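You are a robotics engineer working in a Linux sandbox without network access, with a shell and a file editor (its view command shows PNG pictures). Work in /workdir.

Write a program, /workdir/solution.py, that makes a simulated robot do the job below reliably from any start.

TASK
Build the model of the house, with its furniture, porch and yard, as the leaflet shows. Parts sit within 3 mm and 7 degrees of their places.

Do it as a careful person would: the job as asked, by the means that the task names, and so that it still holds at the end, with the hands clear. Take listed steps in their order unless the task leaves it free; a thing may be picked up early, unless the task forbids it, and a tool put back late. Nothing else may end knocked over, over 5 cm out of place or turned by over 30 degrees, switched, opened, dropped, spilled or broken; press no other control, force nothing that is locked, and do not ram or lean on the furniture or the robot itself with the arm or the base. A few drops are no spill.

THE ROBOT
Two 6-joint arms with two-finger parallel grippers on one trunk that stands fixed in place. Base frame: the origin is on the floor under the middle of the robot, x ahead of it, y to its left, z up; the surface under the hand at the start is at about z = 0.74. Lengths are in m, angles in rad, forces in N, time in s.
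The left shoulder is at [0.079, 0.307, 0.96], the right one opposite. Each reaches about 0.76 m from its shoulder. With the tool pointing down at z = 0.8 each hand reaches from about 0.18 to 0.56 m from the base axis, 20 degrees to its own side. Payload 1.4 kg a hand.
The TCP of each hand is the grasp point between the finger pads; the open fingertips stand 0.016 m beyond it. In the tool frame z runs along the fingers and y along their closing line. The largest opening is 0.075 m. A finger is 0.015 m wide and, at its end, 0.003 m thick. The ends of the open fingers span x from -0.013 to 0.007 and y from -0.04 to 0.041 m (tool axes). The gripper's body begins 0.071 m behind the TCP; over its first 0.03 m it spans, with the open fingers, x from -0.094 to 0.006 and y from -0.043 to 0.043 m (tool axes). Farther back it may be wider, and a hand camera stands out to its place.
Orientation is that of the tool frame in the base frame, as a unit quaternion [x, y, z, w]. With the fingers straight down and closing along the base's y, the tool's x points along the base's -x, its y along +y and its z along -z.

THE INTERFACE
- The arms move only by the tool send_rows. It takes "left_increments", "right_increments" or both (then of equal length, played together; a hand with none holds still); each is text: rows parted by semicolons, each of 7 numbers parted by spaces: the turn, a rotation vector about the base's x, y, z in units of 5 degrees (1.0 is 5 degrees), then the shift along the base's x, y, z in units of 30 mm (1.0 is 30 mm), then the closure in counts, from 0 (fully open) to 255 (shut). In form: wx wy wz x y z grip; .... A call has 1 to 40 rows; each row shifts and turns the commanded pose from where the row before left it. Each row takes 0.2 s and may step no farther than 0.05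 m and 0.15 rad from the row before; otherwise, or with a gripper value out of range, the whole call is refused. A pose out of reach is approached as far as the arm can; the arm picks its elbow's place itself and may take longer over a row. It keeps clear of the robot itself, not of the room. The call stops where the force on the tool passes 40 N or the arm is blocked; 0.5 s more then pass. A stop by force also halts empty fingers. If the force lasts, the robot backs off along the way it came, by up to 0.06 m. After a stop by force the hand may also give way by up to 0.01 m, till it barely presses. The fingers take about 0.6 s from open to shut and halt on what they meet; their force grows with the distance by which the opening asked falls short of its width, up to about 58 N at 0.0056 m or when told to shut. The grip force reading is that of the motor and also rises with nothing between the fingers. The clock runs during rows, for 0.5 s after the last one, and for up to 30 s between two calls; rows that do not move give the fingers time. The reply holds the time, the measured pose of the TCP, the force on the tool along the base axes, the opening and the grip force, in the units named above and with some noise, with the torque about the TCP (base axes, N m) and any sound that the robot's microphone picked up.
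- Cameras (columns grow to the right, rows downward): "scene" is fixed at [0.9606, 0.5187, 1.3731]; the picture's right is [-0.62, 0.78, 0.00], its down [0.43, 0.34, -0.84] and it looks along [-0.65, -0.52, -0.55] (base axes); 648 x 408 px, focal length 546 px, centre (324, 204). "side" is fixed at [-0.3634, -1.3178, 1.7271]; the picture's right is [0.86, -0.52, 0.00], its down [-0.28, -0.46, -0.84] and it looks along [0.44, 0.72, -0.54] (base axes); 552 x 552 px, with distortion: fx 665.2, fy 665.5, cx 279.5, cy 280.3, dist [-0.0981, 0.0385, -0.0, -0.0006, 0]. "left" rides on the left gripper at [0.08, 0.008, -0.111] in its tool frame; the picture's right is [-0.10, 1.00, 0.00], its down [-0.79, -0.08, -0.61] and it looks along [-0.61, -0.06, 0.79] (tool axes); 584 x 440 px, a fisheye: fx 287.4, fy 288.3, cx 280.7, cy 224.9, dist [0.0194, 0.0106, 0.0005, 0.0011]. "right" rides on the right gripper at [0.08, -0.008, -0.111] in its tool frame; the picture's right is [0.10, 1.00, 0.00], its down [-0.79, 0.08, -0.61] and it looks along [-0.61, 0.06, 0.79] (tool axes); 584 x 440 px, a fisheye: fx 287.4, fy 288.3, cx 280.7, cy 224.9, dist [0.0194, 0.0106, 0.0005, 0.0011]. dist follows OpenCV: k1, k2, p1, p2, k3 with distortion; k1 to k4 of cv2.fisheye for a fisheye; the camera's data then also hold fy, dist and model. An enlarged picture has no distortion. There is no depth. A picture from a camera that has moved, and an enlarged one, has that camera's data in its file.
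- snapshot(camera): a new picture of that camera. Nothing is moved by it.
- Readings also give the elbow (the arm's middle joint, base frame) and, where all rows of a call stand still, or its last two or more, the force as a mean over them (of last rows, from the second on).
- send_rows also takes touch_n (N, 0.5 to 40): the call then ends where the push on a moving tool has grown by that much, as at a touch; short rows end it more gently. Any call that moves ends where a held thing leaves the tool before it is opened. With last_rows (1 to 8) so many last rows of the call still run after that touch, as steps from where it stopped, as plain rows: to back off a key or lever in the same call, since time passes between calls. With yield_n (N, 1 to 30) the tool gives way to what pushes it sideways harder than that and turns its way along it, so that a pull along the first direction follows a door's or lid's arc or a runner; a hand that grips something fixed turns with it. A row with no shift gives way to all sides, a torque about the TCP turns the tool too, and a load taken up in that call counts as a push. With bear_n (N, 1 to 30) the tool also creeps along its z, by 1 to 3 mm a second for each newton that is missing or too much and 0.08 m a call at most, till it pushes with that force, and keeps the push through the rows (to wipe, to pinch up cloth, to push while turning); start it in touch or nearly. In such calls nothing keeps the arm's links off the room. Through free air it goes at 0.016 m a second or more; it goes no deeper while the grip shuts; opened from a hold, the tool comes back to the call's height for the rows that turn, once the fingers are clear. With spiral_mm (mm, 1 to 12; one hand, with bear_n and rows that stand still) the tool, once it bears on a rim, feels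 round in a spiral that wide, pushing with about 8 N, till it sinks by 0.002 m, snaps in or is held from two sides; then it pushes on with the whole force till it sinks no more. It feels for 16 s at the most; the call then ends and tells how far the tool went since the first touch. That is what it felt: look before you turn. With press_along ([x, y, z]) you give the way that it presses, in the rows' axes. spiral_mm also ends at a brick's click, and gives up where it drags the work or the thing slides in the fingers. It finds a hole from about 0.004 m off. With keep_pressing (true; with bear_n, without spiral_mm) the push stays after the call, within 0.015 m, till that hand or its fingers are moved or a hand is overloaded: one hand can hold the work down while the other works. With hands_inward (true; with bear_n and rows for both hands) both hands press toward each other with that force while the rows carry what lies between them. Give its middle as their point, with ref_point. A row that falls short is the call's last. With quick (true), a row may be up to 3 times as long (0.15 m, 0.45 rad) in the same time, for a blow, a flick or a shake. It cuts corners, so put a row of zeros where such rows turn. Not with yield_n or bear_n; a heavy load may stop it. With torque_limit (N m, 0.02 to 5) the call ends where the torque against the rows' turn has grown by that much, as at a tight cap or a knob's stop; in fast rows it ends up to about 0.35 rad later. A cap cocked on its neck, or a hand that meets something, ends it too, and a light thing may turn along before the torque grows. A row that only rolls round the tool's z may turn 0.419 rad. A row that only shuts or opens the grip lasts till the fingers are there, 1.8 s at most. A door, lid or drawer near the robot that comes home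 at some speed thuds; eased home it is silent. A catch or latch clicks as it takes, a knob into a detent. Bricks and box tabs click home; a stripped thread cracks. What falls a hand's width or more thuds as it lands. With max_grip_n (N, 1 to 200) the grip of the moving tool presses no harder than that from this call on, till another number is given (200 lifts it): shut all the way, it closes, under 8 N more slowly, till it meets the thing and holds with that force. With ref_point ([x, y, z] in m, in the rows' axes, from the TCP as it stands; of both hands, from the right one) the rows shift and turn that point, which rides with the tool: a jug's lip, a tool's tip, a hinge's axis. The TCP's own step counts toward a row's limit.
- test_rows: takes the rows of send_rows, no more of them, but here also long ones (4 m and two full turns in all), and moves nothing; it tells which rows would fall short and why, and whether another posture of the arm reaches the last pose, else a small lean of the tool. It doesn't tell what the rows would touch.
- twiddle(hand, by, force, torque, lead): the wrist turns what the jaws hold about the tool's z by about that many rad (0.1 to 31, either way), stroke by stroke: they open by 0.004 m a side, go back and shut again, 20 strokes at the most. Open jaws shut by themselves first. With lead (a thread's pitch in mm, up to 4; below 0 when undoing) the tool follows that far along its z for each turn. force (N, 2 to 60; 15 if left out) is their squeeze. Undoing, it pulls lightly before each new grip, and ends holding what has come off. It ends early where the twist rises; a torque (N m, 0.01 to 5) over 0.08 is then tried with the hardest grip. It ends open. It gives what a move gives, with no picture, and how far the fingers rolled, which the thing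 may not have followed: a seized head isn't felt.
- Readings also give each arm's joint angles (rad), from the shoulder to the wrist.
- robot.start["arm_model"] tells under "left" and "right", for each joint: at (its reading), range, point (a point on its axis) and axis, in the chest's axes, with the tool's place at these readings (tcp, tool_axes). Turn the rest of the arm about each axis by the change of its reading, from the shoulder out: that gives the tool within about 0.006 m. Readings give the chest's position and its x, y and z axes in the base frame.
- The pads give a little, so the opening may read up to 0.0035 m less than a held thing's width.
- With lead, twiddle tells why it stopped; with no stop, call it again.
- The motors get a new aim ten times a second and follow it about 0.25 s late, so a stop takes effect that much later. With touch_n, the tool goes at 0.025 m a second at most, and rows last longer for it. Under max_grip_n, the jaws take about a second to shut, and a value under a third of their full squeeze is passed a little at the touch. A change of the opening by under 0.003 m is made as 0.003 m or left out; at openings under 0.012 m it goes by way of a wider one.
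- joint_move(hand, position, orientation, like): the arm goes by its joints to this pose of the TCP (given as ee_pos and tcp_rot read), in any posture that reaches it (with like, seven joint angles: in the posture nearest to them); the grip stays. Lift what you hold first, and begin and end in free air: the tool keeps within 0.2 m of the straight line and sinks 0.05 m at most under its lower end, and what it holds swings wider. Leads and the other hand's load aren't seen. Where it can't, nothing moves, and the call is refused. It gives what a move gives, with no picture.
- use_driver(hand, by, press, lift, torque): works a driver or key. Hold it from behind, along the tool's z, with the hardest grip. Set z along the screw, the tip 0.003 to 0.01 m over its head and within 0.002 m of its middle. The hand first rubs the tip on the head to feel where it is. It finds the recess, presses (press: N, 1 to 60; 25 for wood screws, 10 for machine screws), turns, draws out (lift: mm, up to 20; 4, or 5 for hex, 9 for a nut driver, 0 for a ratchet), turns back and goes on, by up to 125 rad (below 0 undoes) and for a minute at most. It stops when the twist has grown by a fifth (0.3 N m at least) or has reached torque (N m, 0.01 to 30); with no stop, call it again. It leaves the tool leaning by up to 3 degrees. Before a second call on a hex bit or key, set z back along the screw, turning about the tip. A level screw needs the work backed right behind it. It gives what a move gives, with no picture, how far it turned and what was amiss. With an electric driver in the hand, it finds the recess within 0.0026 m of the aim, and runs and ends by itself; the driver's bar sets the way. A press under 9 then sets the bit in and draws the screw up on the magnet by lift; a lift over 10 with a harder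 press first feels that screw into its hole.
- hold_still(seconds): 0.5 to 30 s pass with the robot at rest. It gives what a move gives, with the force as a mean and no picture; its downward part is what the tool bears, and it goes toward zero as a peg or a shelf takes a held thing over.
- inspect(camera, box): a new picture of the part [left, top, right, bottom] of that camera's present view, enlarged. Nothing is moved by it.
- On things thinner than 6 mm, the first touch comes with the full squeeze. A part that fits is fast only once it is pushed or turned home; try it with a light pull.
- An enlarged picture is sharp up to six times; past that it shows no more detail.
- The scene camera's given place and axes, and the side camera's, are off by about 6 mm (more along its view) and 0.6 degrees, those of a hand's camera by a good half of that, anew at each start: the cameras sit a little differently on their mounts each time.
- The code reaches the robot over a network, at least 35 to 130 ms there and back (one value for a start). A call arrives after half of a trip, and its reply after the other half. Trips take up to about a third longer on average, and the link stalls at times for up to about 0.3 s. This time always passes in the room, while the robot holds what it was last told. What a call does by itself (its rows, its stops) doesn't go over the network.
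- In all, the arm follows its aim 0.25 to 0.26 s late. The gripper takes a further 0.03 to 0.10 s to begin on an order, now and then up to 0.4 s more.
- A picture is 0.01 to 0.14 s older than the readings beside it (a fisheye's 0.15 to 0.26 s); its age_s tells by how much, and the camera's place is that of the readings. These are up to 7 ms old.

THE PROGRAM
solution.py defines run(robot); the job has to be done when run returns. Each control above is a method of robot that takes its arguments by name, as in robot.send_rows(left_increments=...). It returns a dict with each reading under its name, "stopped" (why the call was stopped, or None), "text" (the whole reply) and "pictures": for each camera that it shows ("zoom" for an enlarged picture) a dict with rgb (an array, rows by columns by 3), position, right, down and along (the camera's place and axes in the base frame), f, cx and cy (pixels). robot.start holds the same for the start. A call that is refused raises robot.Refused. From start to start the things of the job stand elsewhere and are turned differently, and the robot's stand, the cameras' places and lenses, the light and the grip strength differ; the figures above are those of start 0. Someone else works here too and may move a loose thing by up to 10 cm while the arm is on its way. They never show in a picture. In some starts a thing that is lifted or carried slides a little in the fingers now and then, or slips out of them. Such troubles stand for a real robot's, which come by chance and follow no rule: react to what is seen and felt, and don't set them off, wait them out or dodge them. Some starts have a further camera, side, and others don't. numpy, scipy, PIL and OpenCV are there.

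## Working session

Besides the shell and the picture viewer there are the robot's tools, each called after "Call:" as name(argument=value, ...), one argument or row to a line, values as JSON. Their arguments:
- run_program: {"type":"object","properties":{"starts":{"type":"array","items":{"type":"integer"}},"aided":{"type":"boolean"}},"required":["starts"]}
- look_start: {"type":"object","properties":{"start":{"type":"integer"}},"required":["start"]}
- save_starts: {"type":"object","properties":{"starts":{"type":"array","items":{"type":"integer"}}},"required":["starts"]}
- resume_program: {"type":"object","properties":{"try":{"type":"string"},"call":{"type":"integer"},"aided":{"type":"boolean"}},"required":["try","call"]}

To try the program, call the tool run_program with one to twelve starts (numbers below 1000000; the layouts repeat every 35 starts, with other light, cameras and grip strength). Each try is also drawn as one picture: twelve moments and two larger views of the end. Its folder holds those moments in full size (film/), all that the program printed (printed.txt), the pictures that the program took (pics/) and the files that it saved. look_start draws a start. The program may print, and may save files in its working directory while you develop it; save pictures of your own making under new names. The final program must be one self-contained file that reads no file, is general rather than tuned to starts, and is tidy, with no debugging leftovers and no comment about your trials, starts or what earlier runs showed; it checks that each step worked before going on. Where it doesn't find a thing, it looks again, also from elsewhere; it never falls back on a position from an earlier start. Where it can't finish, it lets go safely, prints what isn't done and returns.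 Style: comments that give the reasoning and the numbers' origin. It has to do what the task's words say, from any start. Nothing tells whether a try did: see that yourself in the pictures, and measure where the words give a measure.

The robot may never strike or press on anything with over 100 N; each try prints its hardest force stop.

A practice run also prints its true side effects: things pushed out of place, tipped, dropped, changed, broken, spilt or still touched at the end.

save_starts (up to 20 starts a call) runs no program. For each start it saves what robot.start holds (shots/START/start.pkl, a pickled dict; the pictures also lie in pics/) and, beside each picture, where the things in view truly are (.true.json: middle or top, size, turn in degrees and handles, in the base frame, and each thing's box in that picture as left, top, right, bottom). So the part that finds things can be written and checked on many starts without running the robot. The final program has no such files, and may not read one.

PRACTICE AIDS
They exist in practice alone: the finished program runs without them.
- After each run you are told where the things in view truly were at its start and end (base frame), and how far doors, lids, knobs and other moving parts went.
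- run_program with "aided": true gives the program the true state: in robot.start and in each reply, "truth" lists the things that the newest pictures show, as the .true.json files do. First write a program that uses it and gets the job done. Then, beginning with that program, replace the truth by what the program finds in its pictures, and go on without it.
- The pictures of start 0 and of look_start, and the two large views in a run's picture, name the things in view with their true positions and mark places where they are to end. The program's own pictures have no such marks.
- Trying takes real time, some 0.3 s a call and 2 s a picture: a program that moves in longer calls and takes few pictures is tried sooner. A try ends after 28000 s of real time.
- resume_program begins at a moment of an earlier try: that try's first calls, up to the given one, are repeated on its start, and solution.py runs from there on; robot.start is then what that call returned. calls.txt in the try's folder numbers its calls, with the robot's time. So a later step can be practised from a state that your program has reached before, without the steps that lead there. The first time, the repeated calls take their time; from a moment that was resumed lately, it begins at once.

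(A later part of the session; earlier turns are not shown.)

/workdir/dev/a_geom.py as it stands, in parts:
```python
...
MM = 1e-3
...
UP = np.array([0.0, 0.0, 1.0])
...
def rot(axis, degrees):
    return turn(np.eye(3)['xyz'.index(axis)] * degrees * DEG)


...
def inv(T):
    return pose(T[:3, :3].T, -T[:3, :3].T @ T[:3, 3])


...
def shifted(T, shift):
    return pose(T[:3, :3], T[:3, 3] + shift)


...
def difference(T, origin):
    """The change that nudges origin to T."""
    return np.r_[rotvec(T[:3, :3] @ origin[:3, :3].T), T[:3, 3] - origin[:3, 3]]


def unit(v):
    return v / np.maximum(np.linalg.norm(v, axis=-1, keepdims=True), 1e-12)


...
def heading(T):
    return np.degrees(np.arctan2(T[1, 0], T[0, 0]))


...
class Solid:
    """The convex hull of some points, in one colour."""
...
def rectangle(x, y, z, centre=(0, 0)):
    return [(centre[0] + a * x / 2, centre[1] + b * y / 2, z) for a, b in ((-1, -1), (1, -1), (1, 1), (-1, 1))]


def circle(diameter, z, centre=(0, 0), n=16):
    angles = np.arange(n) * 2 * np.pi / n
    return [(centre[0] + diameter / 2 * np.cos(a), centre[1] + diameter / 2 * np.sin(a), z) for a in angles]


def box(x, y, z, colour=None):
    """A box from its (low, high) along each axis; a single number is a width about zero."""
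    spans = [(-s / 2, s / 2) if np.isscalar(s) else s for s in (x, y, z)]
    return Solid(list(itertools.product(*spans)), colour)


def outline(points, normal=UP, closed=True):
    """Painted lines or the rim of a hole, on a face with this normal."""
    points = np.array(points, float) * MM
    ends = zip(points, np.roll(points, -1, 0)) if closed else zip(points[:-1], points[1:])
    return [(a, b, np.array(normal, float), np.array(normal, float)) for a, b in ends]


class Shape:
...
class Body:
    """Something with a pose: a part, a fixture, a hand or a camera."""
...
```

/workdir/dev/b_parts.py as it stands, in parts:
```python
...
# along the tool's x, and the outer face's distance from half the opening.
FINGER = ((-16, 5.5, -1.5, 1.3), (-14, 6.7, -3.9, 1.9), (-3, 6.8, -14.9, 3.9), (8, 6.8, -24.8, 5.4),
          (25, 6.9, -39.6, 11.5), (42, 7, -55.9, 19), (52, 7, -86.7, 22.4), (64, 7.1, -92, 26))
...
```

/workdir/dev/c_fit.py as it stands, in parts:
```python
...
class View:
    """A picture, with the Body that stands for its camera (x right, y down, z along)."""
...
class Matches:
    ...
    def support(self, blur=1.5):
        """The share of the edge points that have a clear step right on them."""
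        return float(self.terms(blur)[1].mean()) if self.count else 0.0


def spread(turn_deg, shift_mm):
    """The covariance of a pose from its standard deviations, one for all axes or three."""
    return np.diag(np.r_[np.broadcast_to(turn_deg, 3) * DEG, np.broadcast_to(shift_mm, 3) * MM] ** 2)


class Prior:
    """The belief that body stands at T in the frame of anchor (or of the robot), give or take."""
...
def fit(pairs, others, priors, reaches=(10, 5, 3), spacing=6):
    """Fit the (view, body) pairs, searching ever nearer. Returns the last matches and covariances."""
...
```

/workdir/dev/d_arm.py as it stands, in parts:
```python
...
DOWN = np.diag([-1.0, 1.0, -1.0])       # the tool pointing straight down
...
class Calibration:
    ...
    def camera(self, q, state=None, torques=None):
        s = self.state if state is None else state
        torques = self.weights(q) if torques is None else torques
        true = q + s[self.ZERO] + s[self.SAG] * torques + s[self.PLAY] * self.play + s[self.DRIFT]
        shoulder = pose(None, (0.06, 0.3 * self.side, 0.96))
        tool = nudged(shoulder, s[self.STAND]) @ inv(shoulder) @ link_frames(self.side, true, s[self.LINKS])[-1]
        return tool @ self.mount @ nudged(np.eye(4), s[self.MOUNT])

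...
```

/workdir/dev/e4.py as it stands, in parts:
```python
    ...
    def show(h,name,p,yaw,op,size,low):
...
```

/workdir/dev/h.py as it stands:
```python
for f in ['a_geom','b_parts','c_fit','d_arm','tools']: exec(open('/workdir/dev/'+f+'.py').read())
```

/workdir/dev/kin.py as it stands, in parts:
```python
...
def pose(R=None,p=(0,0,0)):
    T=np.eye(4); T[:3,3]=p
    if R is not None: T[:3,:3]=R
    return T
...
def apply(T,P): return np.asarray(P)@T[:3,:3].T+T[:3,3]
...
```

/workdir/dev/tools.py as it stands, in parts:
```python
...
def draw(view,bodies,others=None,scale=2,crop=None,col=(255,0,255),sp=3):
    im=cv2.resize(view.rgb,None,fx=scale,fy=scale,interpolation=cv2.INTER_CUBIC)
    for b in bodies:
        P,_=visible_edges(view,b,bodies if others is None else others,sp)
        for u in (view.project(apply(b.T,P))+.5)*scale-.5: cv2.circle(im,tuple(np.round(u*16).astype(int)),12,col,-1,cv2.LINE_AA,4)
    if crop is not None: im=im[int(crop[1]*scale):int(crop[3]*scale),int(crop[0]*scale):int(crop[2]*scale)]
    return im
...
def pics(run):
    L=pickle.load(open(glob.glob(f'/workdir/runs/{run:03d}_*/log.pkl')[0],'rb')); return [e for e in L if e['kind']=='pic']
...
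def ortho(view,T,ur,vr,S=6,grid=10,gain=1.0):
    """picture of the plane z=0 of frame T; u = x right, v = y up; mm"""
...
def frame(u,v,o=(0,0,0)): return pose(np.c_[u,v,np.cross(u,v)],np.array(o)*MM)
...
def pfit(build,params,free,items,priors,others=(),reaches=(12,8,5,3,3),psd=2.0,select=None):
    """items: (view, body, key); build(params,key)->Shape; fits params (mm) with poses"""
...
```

View /workdir/v/a.png

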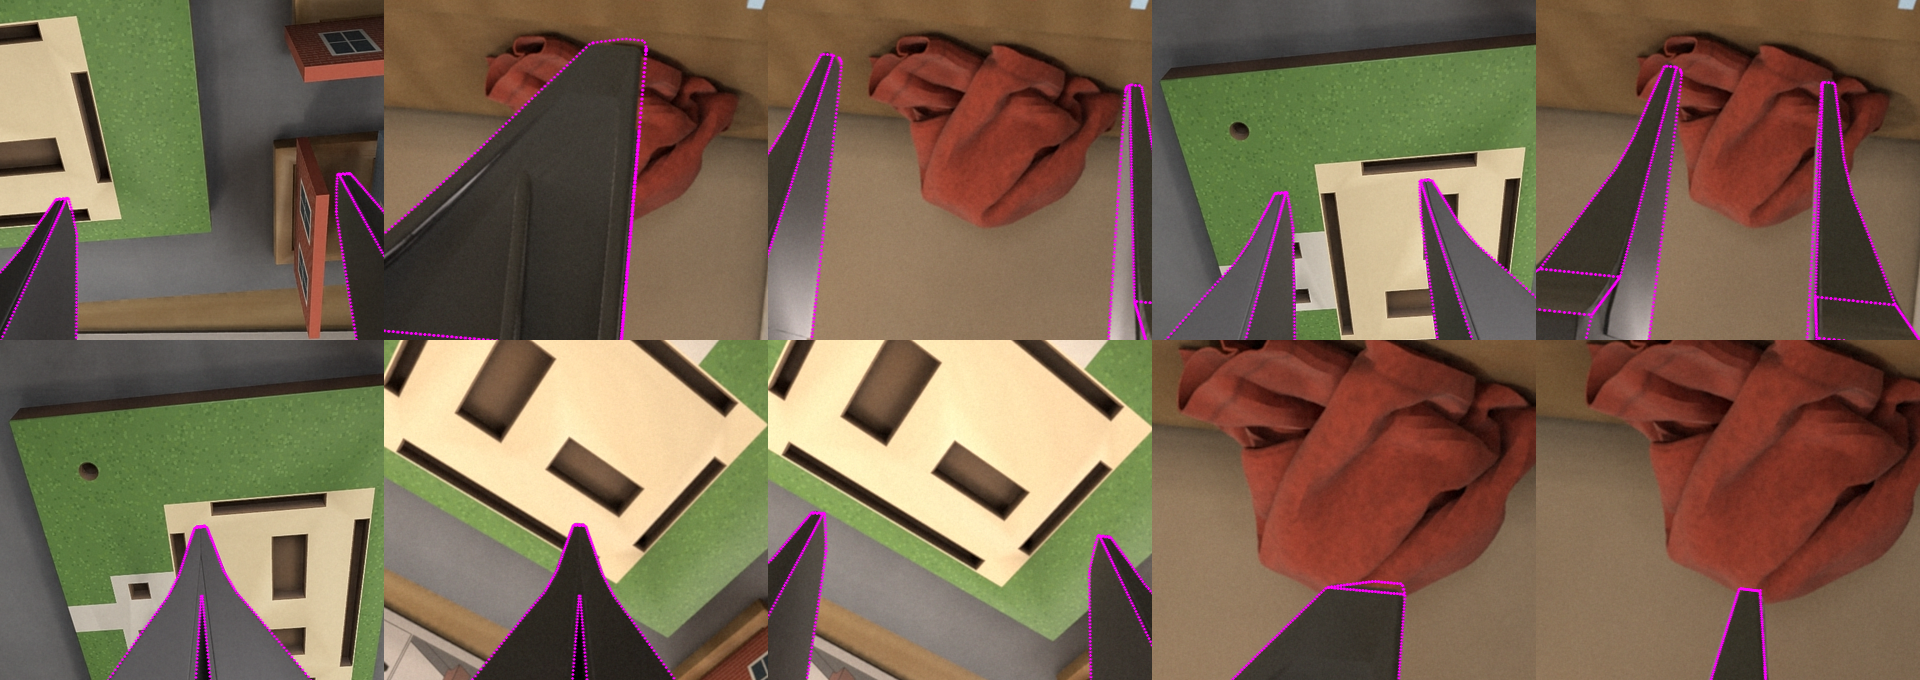

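```bash
cd /workdir/dev; python3 - <<'E'
s=open('b_parts.py').read()
i=s.index("FINGER = ")
s=s[:i]+'''FINGER = ((-15.2, 6.4, -4, 3), (-4, 7, -15, 5), (7, 7, -25, 6.8), (16, 7, -33, 9.3), (25, 7, -41, 13.3),
          (42, 7, -57, 20.4), (52, 7, -86.3, 24.5), (60, 7, -92, 24.5))


def finger_solids(opening):
    """The inner faces lean by 3 degrees, so the fingers pinch with their ends."""
    solids = []
    for side in (-1, 1):
        rings = [[(x, side * (opening / 2 + t), -h) for x in (front, back) for t in (0.049 * (h + 16), outer)]
                 for h, front, back, outer in FINGER]
        solids += [Solid(a + b) for a, b in itertools.pairwise(rings)]
    return solids
'''
open('b_parts.py','w').write(s)
E
cat > t14.py <<'E'
exec(open('h.py').read())
E=pics(9); M=pickle.load(open('mount1.pkl','rb'))
def held(name,h,T,ks=('own','0','1','2','3')):
    b=Body(None,T); items=[]; pri=[Prior(b,T,spread(3,3))]
    for k in ks:
        e=[e for e in E if e['tag']==name+'_'+k]
        if not e: continue
        e=e[0]; tool=e['T'][h][0]@inv(M[h]); cam=Body(None,inv(tool)@e['T'][e['cam']][0])
        if k!='own': pri.append(Prior(cam,cam.T,spread(.15,1.0)))
        items.append((View(e['p'],cam),b,0))
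    return b,items,pri,[Body(Shape(finger_solids(e['r'][h+'_opening']/MM)),np.eye(4))]
def peg(x,y,d,c=1,top=0,at=(0,0)): return Solid(rectangle(x,y,top,at)+rectangle(x,y,-d+c,at)+rectangle(x-2*c,y-2*c,-d,at))
def lathe(rings,n=24): return Solid(sum((circle(d,z,n=n) for d,z in rings),[]))
def run(name,h,T,build,P,fixed=(),pre=(30,20,12),psd=2,ks=('own','0','1','2','3')):
    b,items,pri,oth=held(name,h,T,ks); print(name)
    import io,contextlib
    with contextlib.redirect_stdout(io.StringIO()): pfit(build,P,[],items,pri,oth,reaches=pre)
    pfit(build,P,[k for k in P if k not in fixed],items,pri,oth,reaches=(12,8,6,4,3),psd=psd); print(d6(difference(b.T,T)))
    return [cv2.resize(draw(v,[b],[b]+oth,scale=1),None,fx=.6,fy=.6,interpolation=cv2.INTER_AREA) for v,_,_ in items]
def at(z,yaw=0): return pose(DOWN@rot('z',yaw),(0,0,z*MM))
if __name__=='__main__':
  ims=[]
  # origin: seat plane
  def sofa(p,k): return Shape([peg(p['px'],p['py'],p['pd'],p['c']),box(p['L'],p['W'],(0,p['h1'])),box(p['Lb'],(p['W']/2-p['tb'],p['W']/2),(p['h1'],p['H']))]+[box(sorted((s*p['L']/2,s*(p['L']/2-p['ta']))),(-p['W']/2,p['W']/2-p['tb']),(p['h1'],p['h2'])) for s in(-1,1)])
  ims+=run('sofa','left',at(20.5),sofa,dict(px=44,py=18,pd=7.5,c=1,L=50,W=24,h1=11,Lb=50,tb=6,H=22,ta=5,h2=17))
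  def bed(p,k): return Shape([peg(p['px'],p['py'],p['pd'],p['c']),box(p['W'],p['L'],(0,p['h1'])),box(p['Wb'],(p['y0'],p['y1']),(p['z0'],p['H'])),box(p['wp'],(p['p0'],p['p1']),(p['h1'],p['hp']))])
  ims+=run('bed','left',at(20,90),bed,dict(px=24,py=42,pd=7.5,c=1,L=46,W=28,h1=11,Wb=28,y0=22.5,y1=26,z0=0,H=22,wp=16,p0=10,p1=19,hp=15))
  def porch(p,k): return Shape([box(p['L'],p['W'],(0,p['h'])),Solid(rectangle(p['L'],p['W'],p['h'])+[(0,s*p['W']/2,p['H']) for s in (-1,1)])],sum((outline(rectangle(p['r'],p['r'],0,(s*p['x'],p['y'])),-UP) for s in (-1,1)),[]))
  ims+=run('porch','left',at(23),porch,dict(L=58,W=30,h=13,H=25,r=12.5,x=19,y=0))
  def win(x,z,w,h): return sum((outline([(x+a*w/2,s*3,z+b*h/2) for a,b in ((-1,-1),(1,-1),(1,1),(-1,1))],(0,s,0)) for s in (-1,1)),[])
  def wall(p,k): return Shape([peg(p['px'],p['py'],p['pd'],p['c']),box(p['L'],6,(0,p['H']))],sum((win(x*p['x'],p['z'],p['w'],p['h']) for x in XS),[]))
  XS=(-1,1); ims+=run('sbrick','left',at(57),wall,dict(px=60,py=6,pd=8,c=1,L=96,H=62,x=22,z=31,w=23,h=33))
  show(ims,5)
E
python3 t14.py
```

```text
sofa
px=42.19(0.1) py=16.88(0.0) pd=7.68(0.1) c=-0.00(0.0) L=49.46(0.1) W=23.69(0.0) h1=10.67(0.0) Lb=50.20(0.1) tb=6.87(0.0) H=21.48(0.0) ta=5.99(0.0) h2=15.48(0.0)
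support [0.64, 0.54, 0.75, 0.43, 0.7]
[-2.74  1.11 -0.28  1.18  0.7  -3.69]
bed
px=23.21(0.0) py=41.28(0.1) pd=7.45(0.1) c=-0.04(0.0) L=47.48(0.1) W=27.49(0.0) h1=11.58(0.0) Wb=27.27(0.0) y0=20.70(0.0) y1=24.44(0.0) z0=0.12(0.0) H=21.16(0.0) wp=17.89(0.0) p0=10.08(0.0) p1=18.83(0.1) hp=14.99(0.0)
support [0.82, 0.77, 0.83, 0.44, 0.75]
[-1.34  1.84 -0.69  4.41  0.23 -0.84]
porch
L=57.64(0.1) W=29.85(0.0) h=13.03(0.0) H=24.86(0.0) r=11.79(0.0) x=20.02(0.0) y=-0.18(0.0)
support [0.8, 0.84, 0.82, 0.77, 0.78]
[-1.47  2.03 -0.29  1.26  0.54  0.01]
sbrick
px=60.24(0.1) py=6.07(0.1) pd=7.17(0.0) c=0.07(0.0) L=96.03(0.1) H=61.73(0.1) x=21.90(0.0) z=32.76(0.1) w=22.31(0.1) h=33.79(0.1)
support [0.85, 0.82, 0.77, 0.81, 0.83]
[-0.11  1.89 -0.22  1.76  0.23 -2.81]
```

View /workdir/v/a.png

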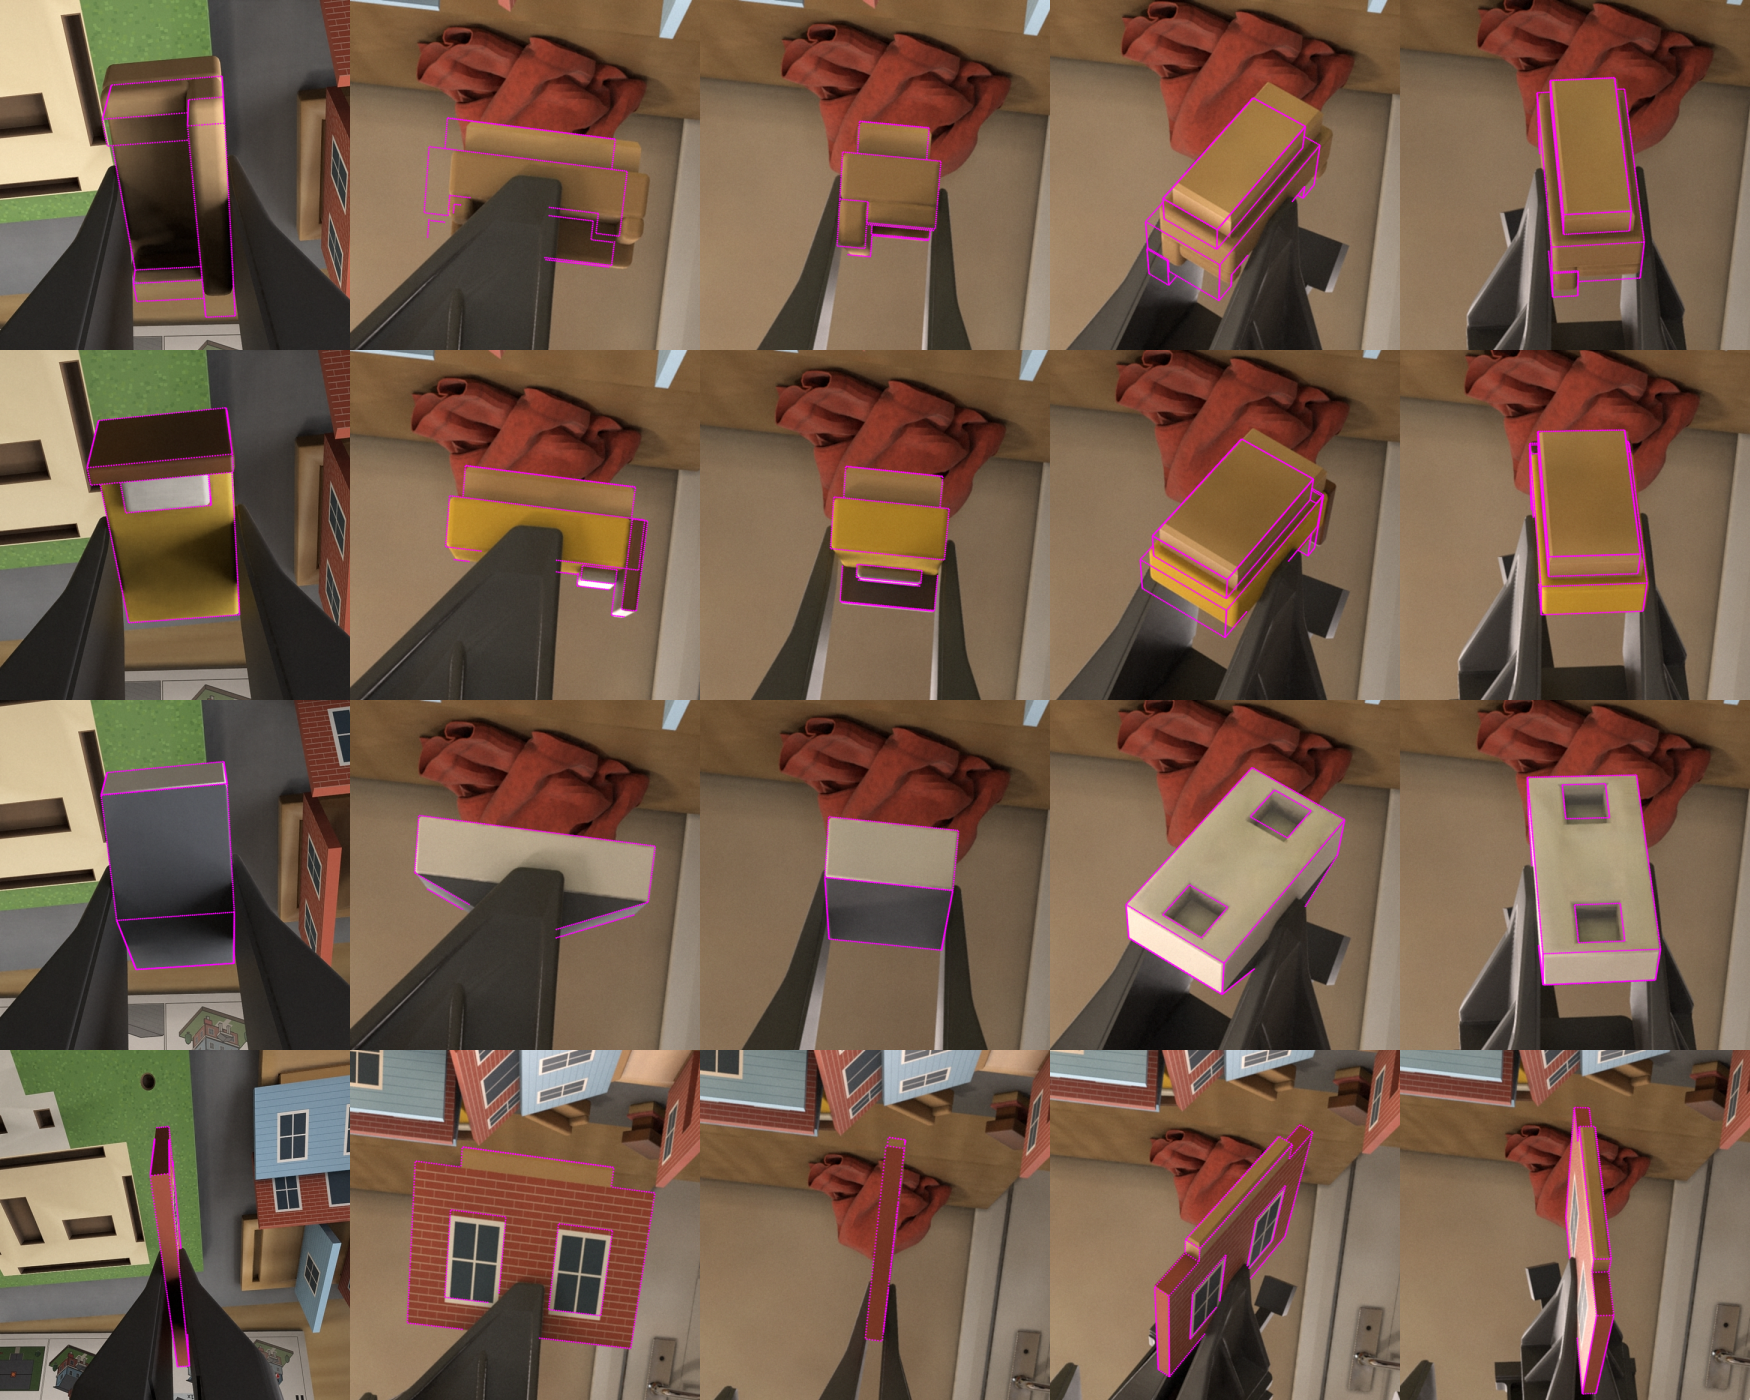

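```bash
cd /workdir/dev; cat > t15.py <<'E'
__name__='x'; exec(open('t14.py').read())
import io,contextlib
def posed(name,h,T,shape,pre=(30,20,12,8,5,3),ks=('own','0','1','2','3')):
    b,items,pri,oth=held(name,h,T,ks); b.shape=shape
    m,_=fit([(v,b) for v,_,_ in items],oth,pri,pre); print(name,[round(k.support(),2) for k in m],d6(difference(b.T,T))); return b,[v for v,_,_ in items]
X,Y,Z=np.eye(3)
def wallshape(L,t): return Shape([peg(t,6,7.5,.8),box(L,6,(0,62))])
if len(sys.argv)==1:
  ims=[]
  for n,L,t in (('door',150,114),('blue',150,114),('sbrick',96,60)):
    b,V=posed(n,'left',shifted(at(56),(.0015,0,0)),wallshape(L,t))
    ims.append(ortho(V[1],b.T@frame(X,Z,(0,-3,0)),(-80,80),(-12,66),5.5,10,1.2))
  b,V=posed('porch','left',at(23),Shape([box(58,30,(0,13)),Solid(rectangle(58,30,13)+[(0,s*15,25) for s in (-1,1)])]))
  ims.append(ortho(V[4],b.T@frame(X,-Y),(-32,32),(-16,16),13.5,5))
  show(ims,2)
E
python3 t15.py
```

```text
door [0.85, 0.81, 0.8, 0.8, 0.63] [-0.19  2.14 -0.28  4.03  0.38  0.03]
blue [0.83, 0.8, 0.72, 0.81, 0.83] [-0.17  2.38 -0.27  6.65  0.24 -4.06]
sbrick [0.85, 0.77, 0.76, 0.81, 0.82] [-0.14  1.89 -0.22  0.18  0.24 -1.28]
porch [0.8, 0.85, 0.83, 0.81, 0.83] [-1.5   1.99 -0.3   0.82  0.52  0.67]
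```

View /workdir/v/a.png

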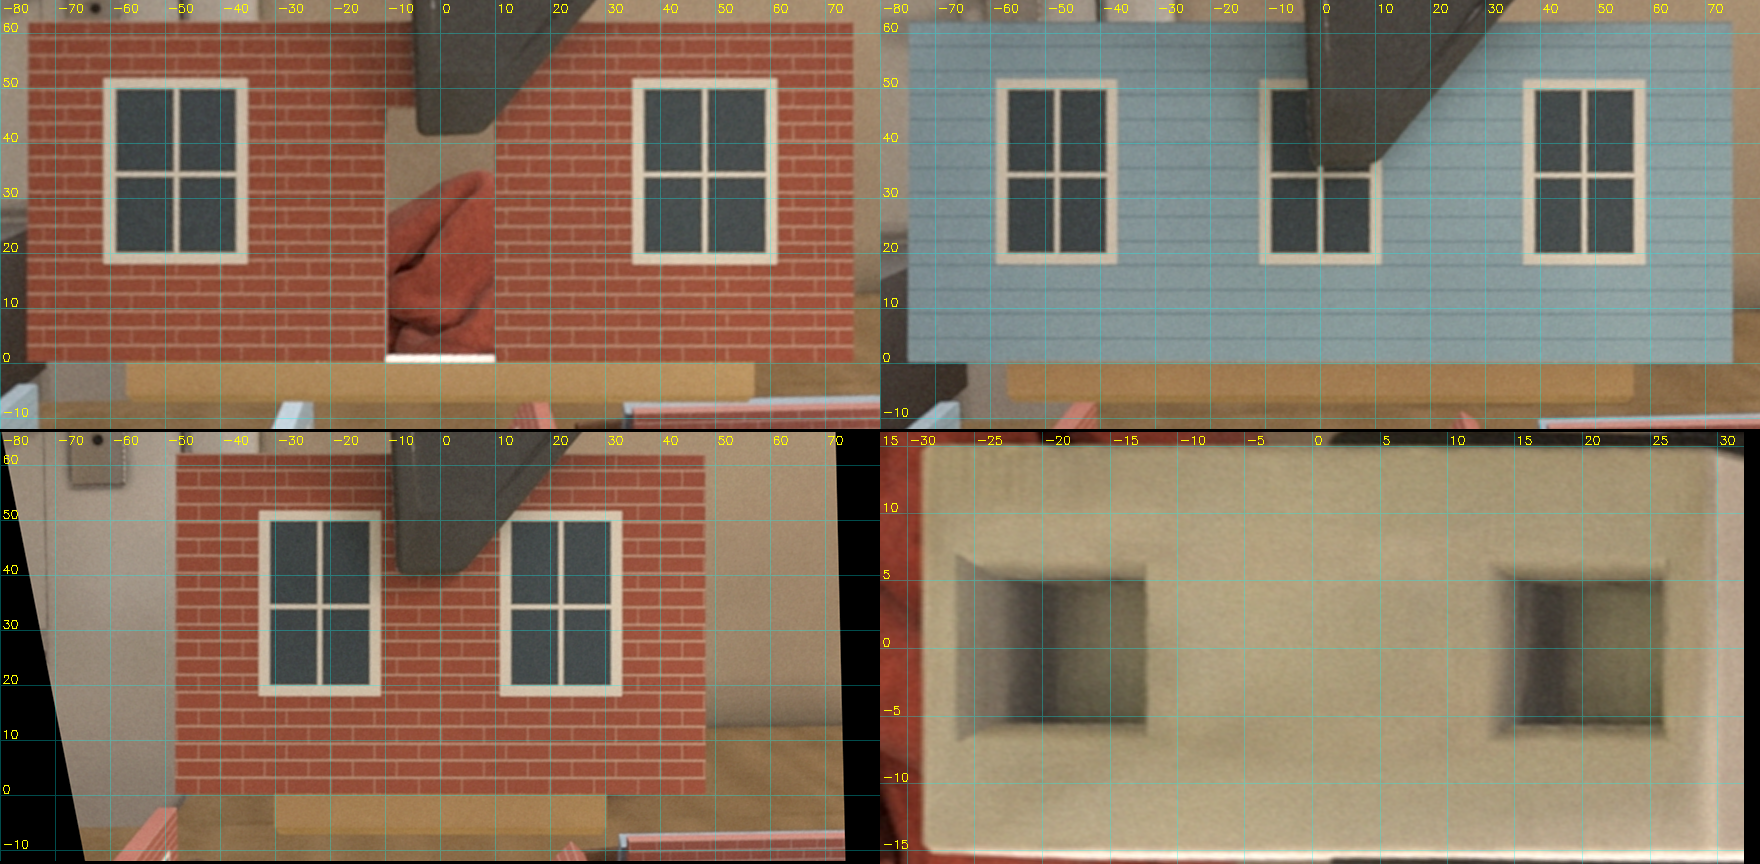

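```bash
cd /workdir/dev; cat > t16.py <<'E'
import sys; sys.argv.append('x'); exec(open('t15.py').read())
ims=[]
def both(b,V,ur,vr,S,k=(1,2),g=5):
    for i in k:
        e=apply(inv(b.T),V[i].camera.T[:3,3]); e[2]=0; u=np.cross(Z,unit(e)); u=np.round(u) if np.abs(u).max()>.9 else u
        ims.append(ortho(V[i],b.T@frame(u,Z),ur,vr,S,g,1.2))
b,V=posed('column','right',at(47.5),Shape([Solid(rectangle(8,8,-8)+rectangle(10,10,-7)+rectangle(10,10,55)+rectangle(8,8,56))])); both(b,V,(-16,16),(-12,62),11,(2,))
tree=Shape([lathe([(6,-8),(8,-7),(8,14)]),lathe([(20,13),(26,17),(24,35),(16,50),(4,58)])])
b,V=posed('tree','right',at(39),tree); both(b,V,(-16,16),(-12,62),11,(2,))
sign=Shape([peg(12,5,8,1,16),box(36,5,(16,42))])
b,V=posed('sign','right',at(39),sign); both(b,V,(-20,20),(-12,62),11,(1,)); both(b,V,(-8,8),(-12,62),11,(2,))
pot=Shape([lathe([(8,-6),(10,-5),(10,0)]),lathe([(14,0),(14,20)]),lathe([(16,17),(16,20)])])
b,V=posed('pot','right',at(23),pot); both(b,V,(-16,16),(-12,62),11,(2,))
cv2.imwrite('../v/a.png',np.hstack(ims)[...,::-1])
ims=[]
sl=lambda s:Solid([(x,s*y,z) for x in (-83,83) for y,z in ((0,47),(0,44),(62,0),(61,-2))])
roof=Shape([sl(1),sl(-1),Solid(rectangle(150,110,0)+[(s*75,0,44) for s in(-1,1)]),box(24,24,(30,72)),peg(136,96,7.5,1.5)])
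b,V=posed('roof','right',at(69,-90),roof,pre=(40,30,20,12,8,5,3))
show([draw(v,[b],scale=1) for v in V[1:]],4,'b')
E
python3 t16.py
```

```text
column [0.83, 0.77, 0.77, 0.54, 0.53] [ 0.21  0.68 -0.3   3.02 -0.2  -0.32]
tree [0.59, 0.68, 0.67, 0.54, 0.56] [ 1.47  1.72  3.23  3.77 -0.65 -1.84]
sign [0.8, 0.81, 0.82, 0.77, 0.74] [ 0.02 -0.68  0.04  0.05  0.01  3.48]
pot [0.64, 0.67, 0.7, 0.67, 0.67] [-0.02  2.11  0.16  3.22 -0.07  1.19]
roof [0.66, 0.65, 0.66, 0.54, 0.58] [ 1.15 -0.11  0.64  8.32 -0.69 -7.57]
```

View /workdir/v/a.png

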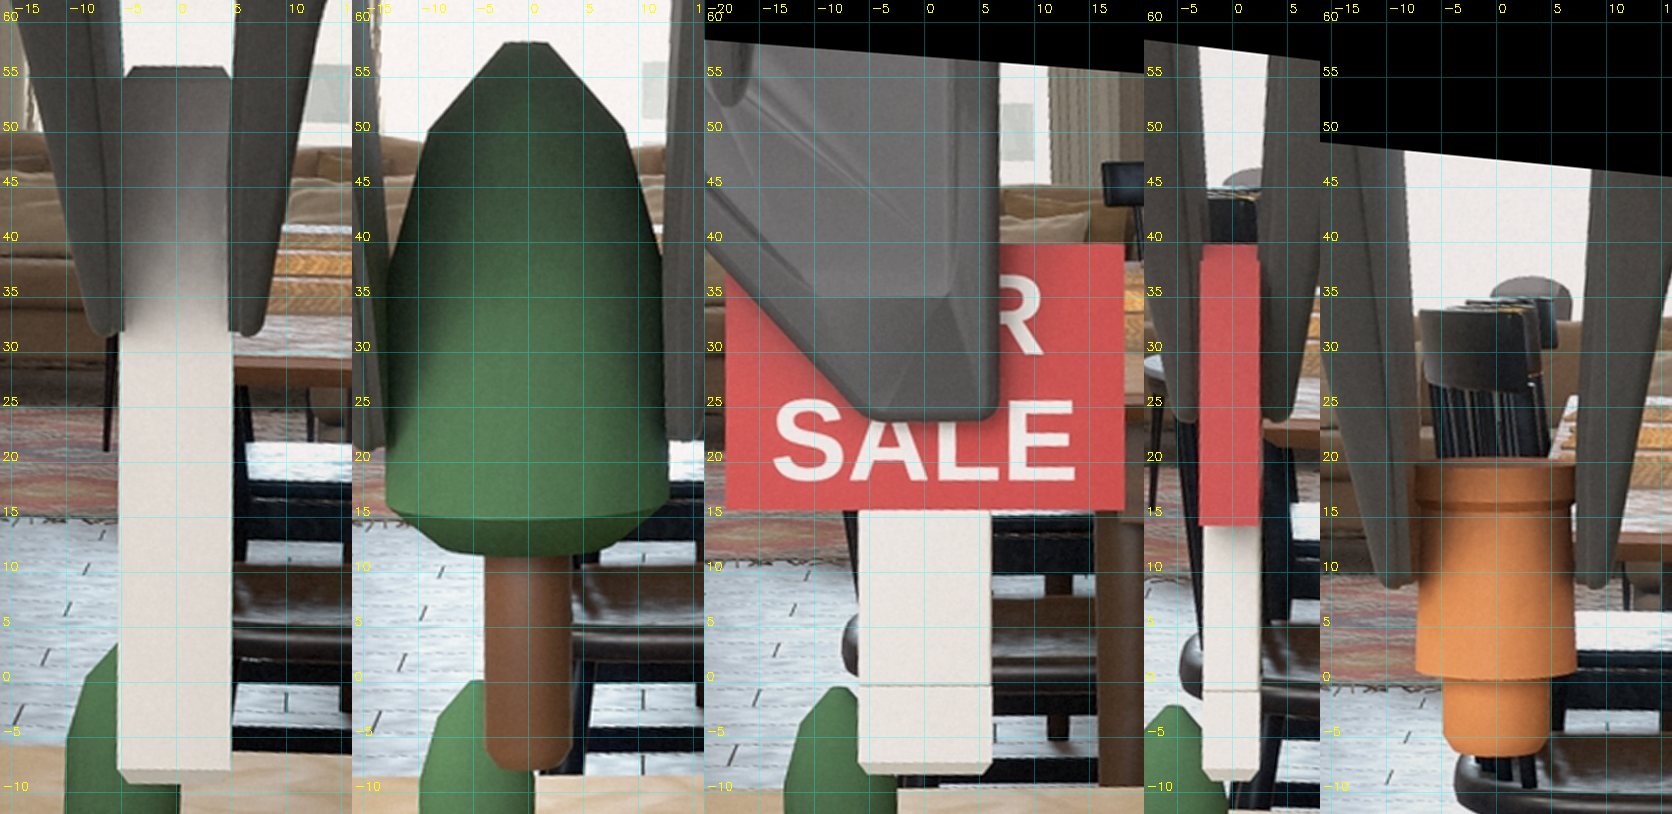

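View /workdir/v/b.png

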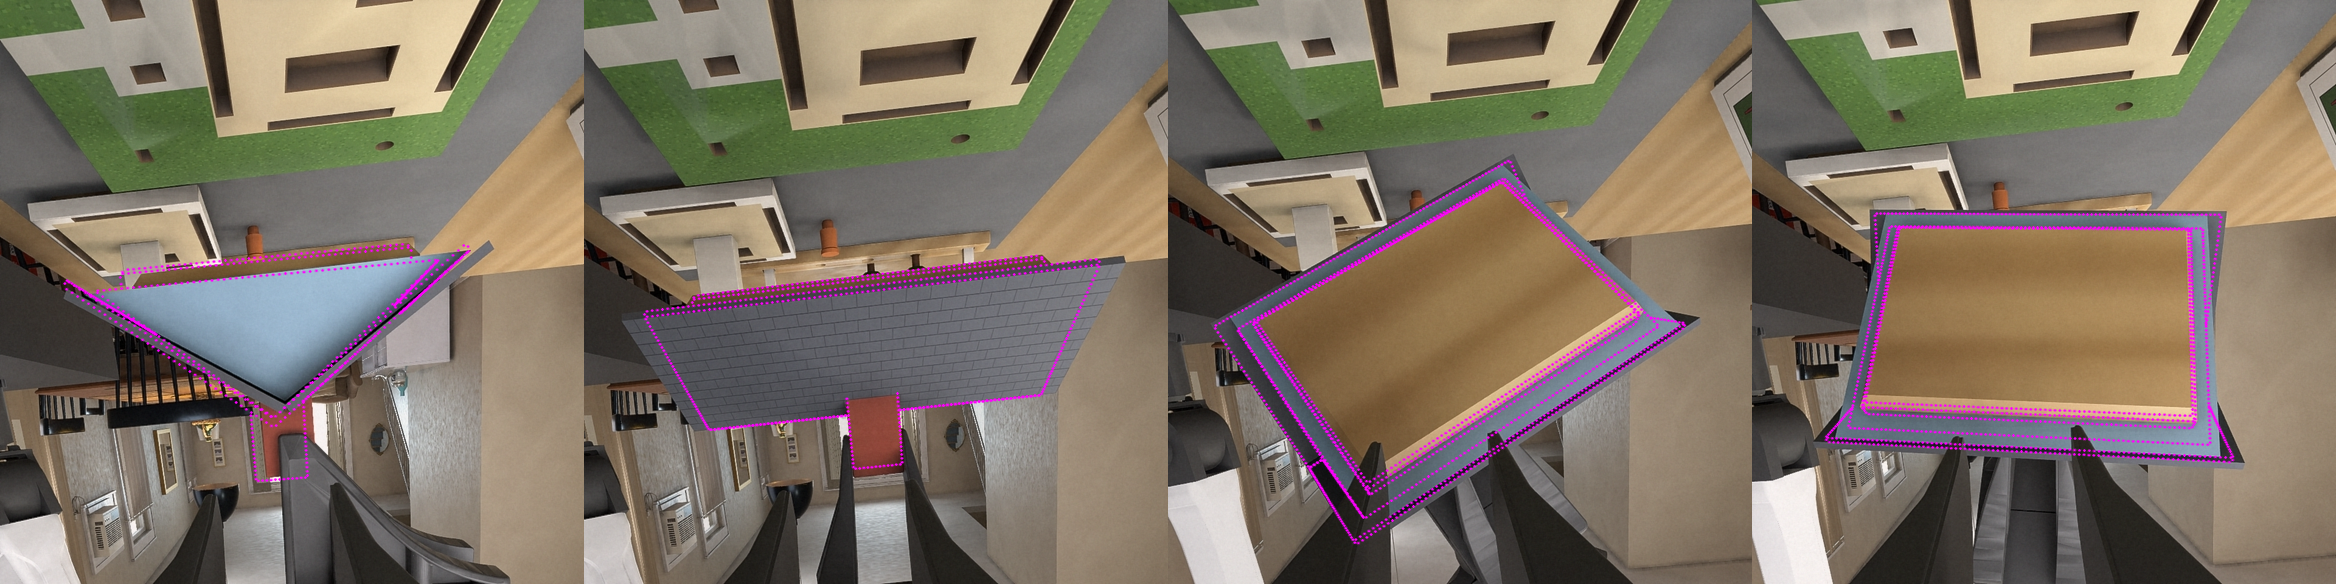

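```bash
cd /workdir/dev; cat > t17.py <<'E'
import sys; sys.argv.append('x'); exec(open('t15.py').read())
def roof(p,k):
    sl=lambda s:Solid([(x,s*y,z) for x in (-p['L']/2,p['L']/2) for y,z in ((0,p['zr']),(0,p['zr']-p['t']),(p['W']/2,p['ze']),(p['W']/2-p['u'],p['ze']-p['v']))])
    return Shape([sl(1),sl(-1),Solid(rectangle(p['gl'],p['gw'],0)+[(s*p['gl']/2,0,p['gz']) for s in(-1,1)]),box(p['cx'],p['cy'],(30,p['zc'])),Solid(rectangle(p['px'],p['py'],0)+rectangle(p['qx'],p['qy'],-p['pd']))],outline(circle(p['d'],p['zc'])))
P=dict(L=176,W=136,zr=43,t=4,ze=-1,u=1.7,v=2.5,gl=160,gw=120,gz=39,cx=24,cy=24,zc=73,px=137,py=97,qx=130,qy=90,pd=7,d=12)
b,items,pri,oth=held('roof','right',shifted(at(69,-90),(.004,0,0)))
E7=pickle.load(open('e7.pkl','rb')); b2=Body(None,pose(rot('z',-90),(0.420,-0.306,0.756))); pri.append(Prior(b2,b2.T,spread((.1,.1,1),(3,3,1))))
for i in (10,11,13,15,17,27,31):
    v=vw(E7[i]); items.append((v,b2,0)); pri.append(Prior(v.camera,v.camera.T,spread(.12,.6)))
O=lambda v,bb:oth if bb is b else []
pfit(roof,P,[],items,pri,O,reaches=(20,12)); pfit(roof,P,list(P),items,pri,O,reaches=(14,10,8,6,4,3),psd=3); print(b2.T[:3,3],heading(b2.T))
show([cv2.resize(draw(v,[bb],[bb]+O(v,bb),scale=1),None,fx=.75,fy=.75,interpolation=cv2.INTER_AREA) for v,bb,_ in [items[i] for i in (0,1,2,4,6,7,9,11)]],4)
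E
python3 t17.py
```

```text
support [0.76, 0.71, 0.73, 0.54, 0.57, 0.74, 0.68, 0.67, 0.68, 0.65, 0.74, 0.67]
L=172.97(0.2) W=131.88(0.1) zr=42.95(0.0) t=0.16(0.0) ze=0.59(0.0) u=-0.04(0.1) v=0.05(0.1) gl=156.31(0.2) gw=128.92(0.1) gz=43.01(0.1) cx=23.62(0.1) cy=23.66(0.1) zc=70.41(0.1) px=137.66(0.2) py=99.99(0.2) qx=134.81(0.2) qy=93.17(0.1) pd=6.42(0.0) d=11.67(0.1)
support [0.8, 0.85, 0.82, 0.76, 0.83, 0.74, 0.69, 0.78, 0.76, 0.74, 0.83, 0.8]
[ 0.42  -0.307  0.759] -89.90982640552299
```

View /workdir/v/a.png

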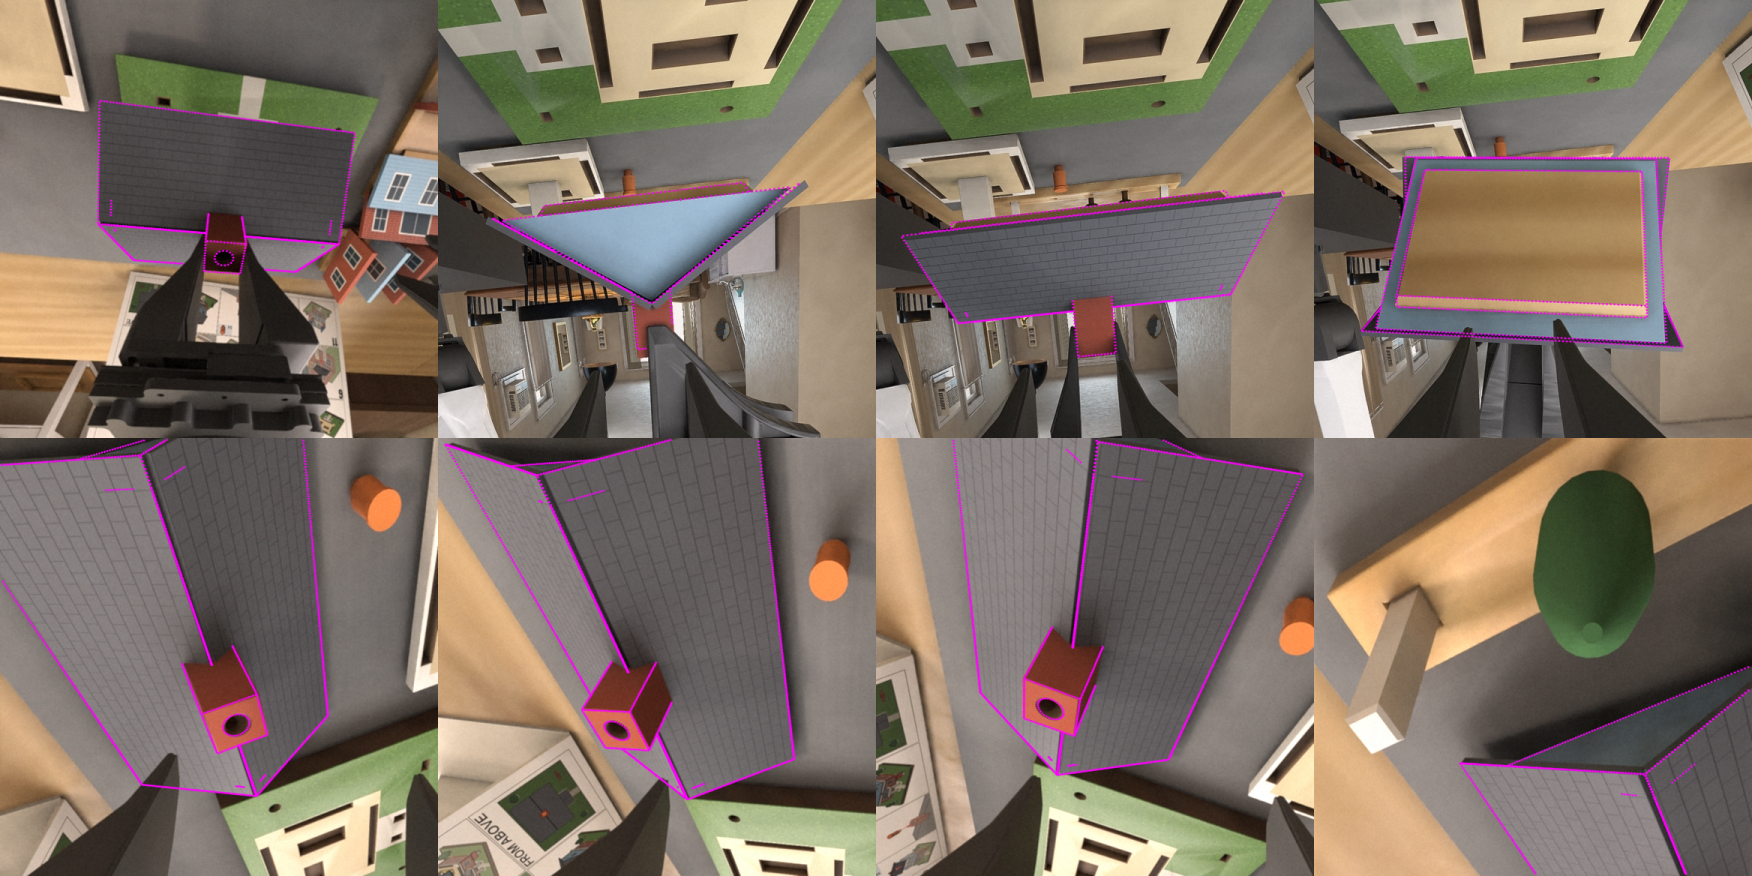

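```bash
cd /workdir/dev; cat >> t17.py <<'E'
V=[v for v,_,_ in items]; e=apply(inv(b.T),V[1].camera.T[:3,3]); s=np.sign(e[0]); print(e)
ims=[ortho(V[1],b.T@frame(s*Y,Z,(s*x,0,0)),(-72,72),(-12,50),6,10,1.2) for x in (86.5,78,68)]
ims.append(ortho(V[4],b.T@frame(X,-Y,(0,0,0)),(-90,90),(-70,70),3,10))
show(ims,2)
E7=pickle.load(open('e7.pkl','rb')); V=lambda i:vw(E7[i])
show([ortho(V(37),pose(None,(.27,.2,.762)),(-110,110),(-90,90),3,20,1.5),ortho(V(45),pose(None,(.44,.2,.762)),(-110,110),(-90,110),3,20,1.5),ortho(V(51),pose(None,(.44,.2,.762)),(-110,110),(-90,110),3,20,1.5),
 ortho(V(47),pose(None,(.44,.27,.761))@frame(X,Z,(0,3,0)),(-55,55),(-10,66),6,10,1.5),ortho(V(45),pose(None,(.335,.2,.761))@frame(Y,Z,(3,0,0)),(-80,80),(-10,66),4,10,1.5),ortho(V(24),pose(None,(.34,-.44,.762)),(-165,165),(-60,40),2,20)],3,'b')
E
python3 t17.py | tail -1
```

```text
[-0.278  0.     0.043]
```

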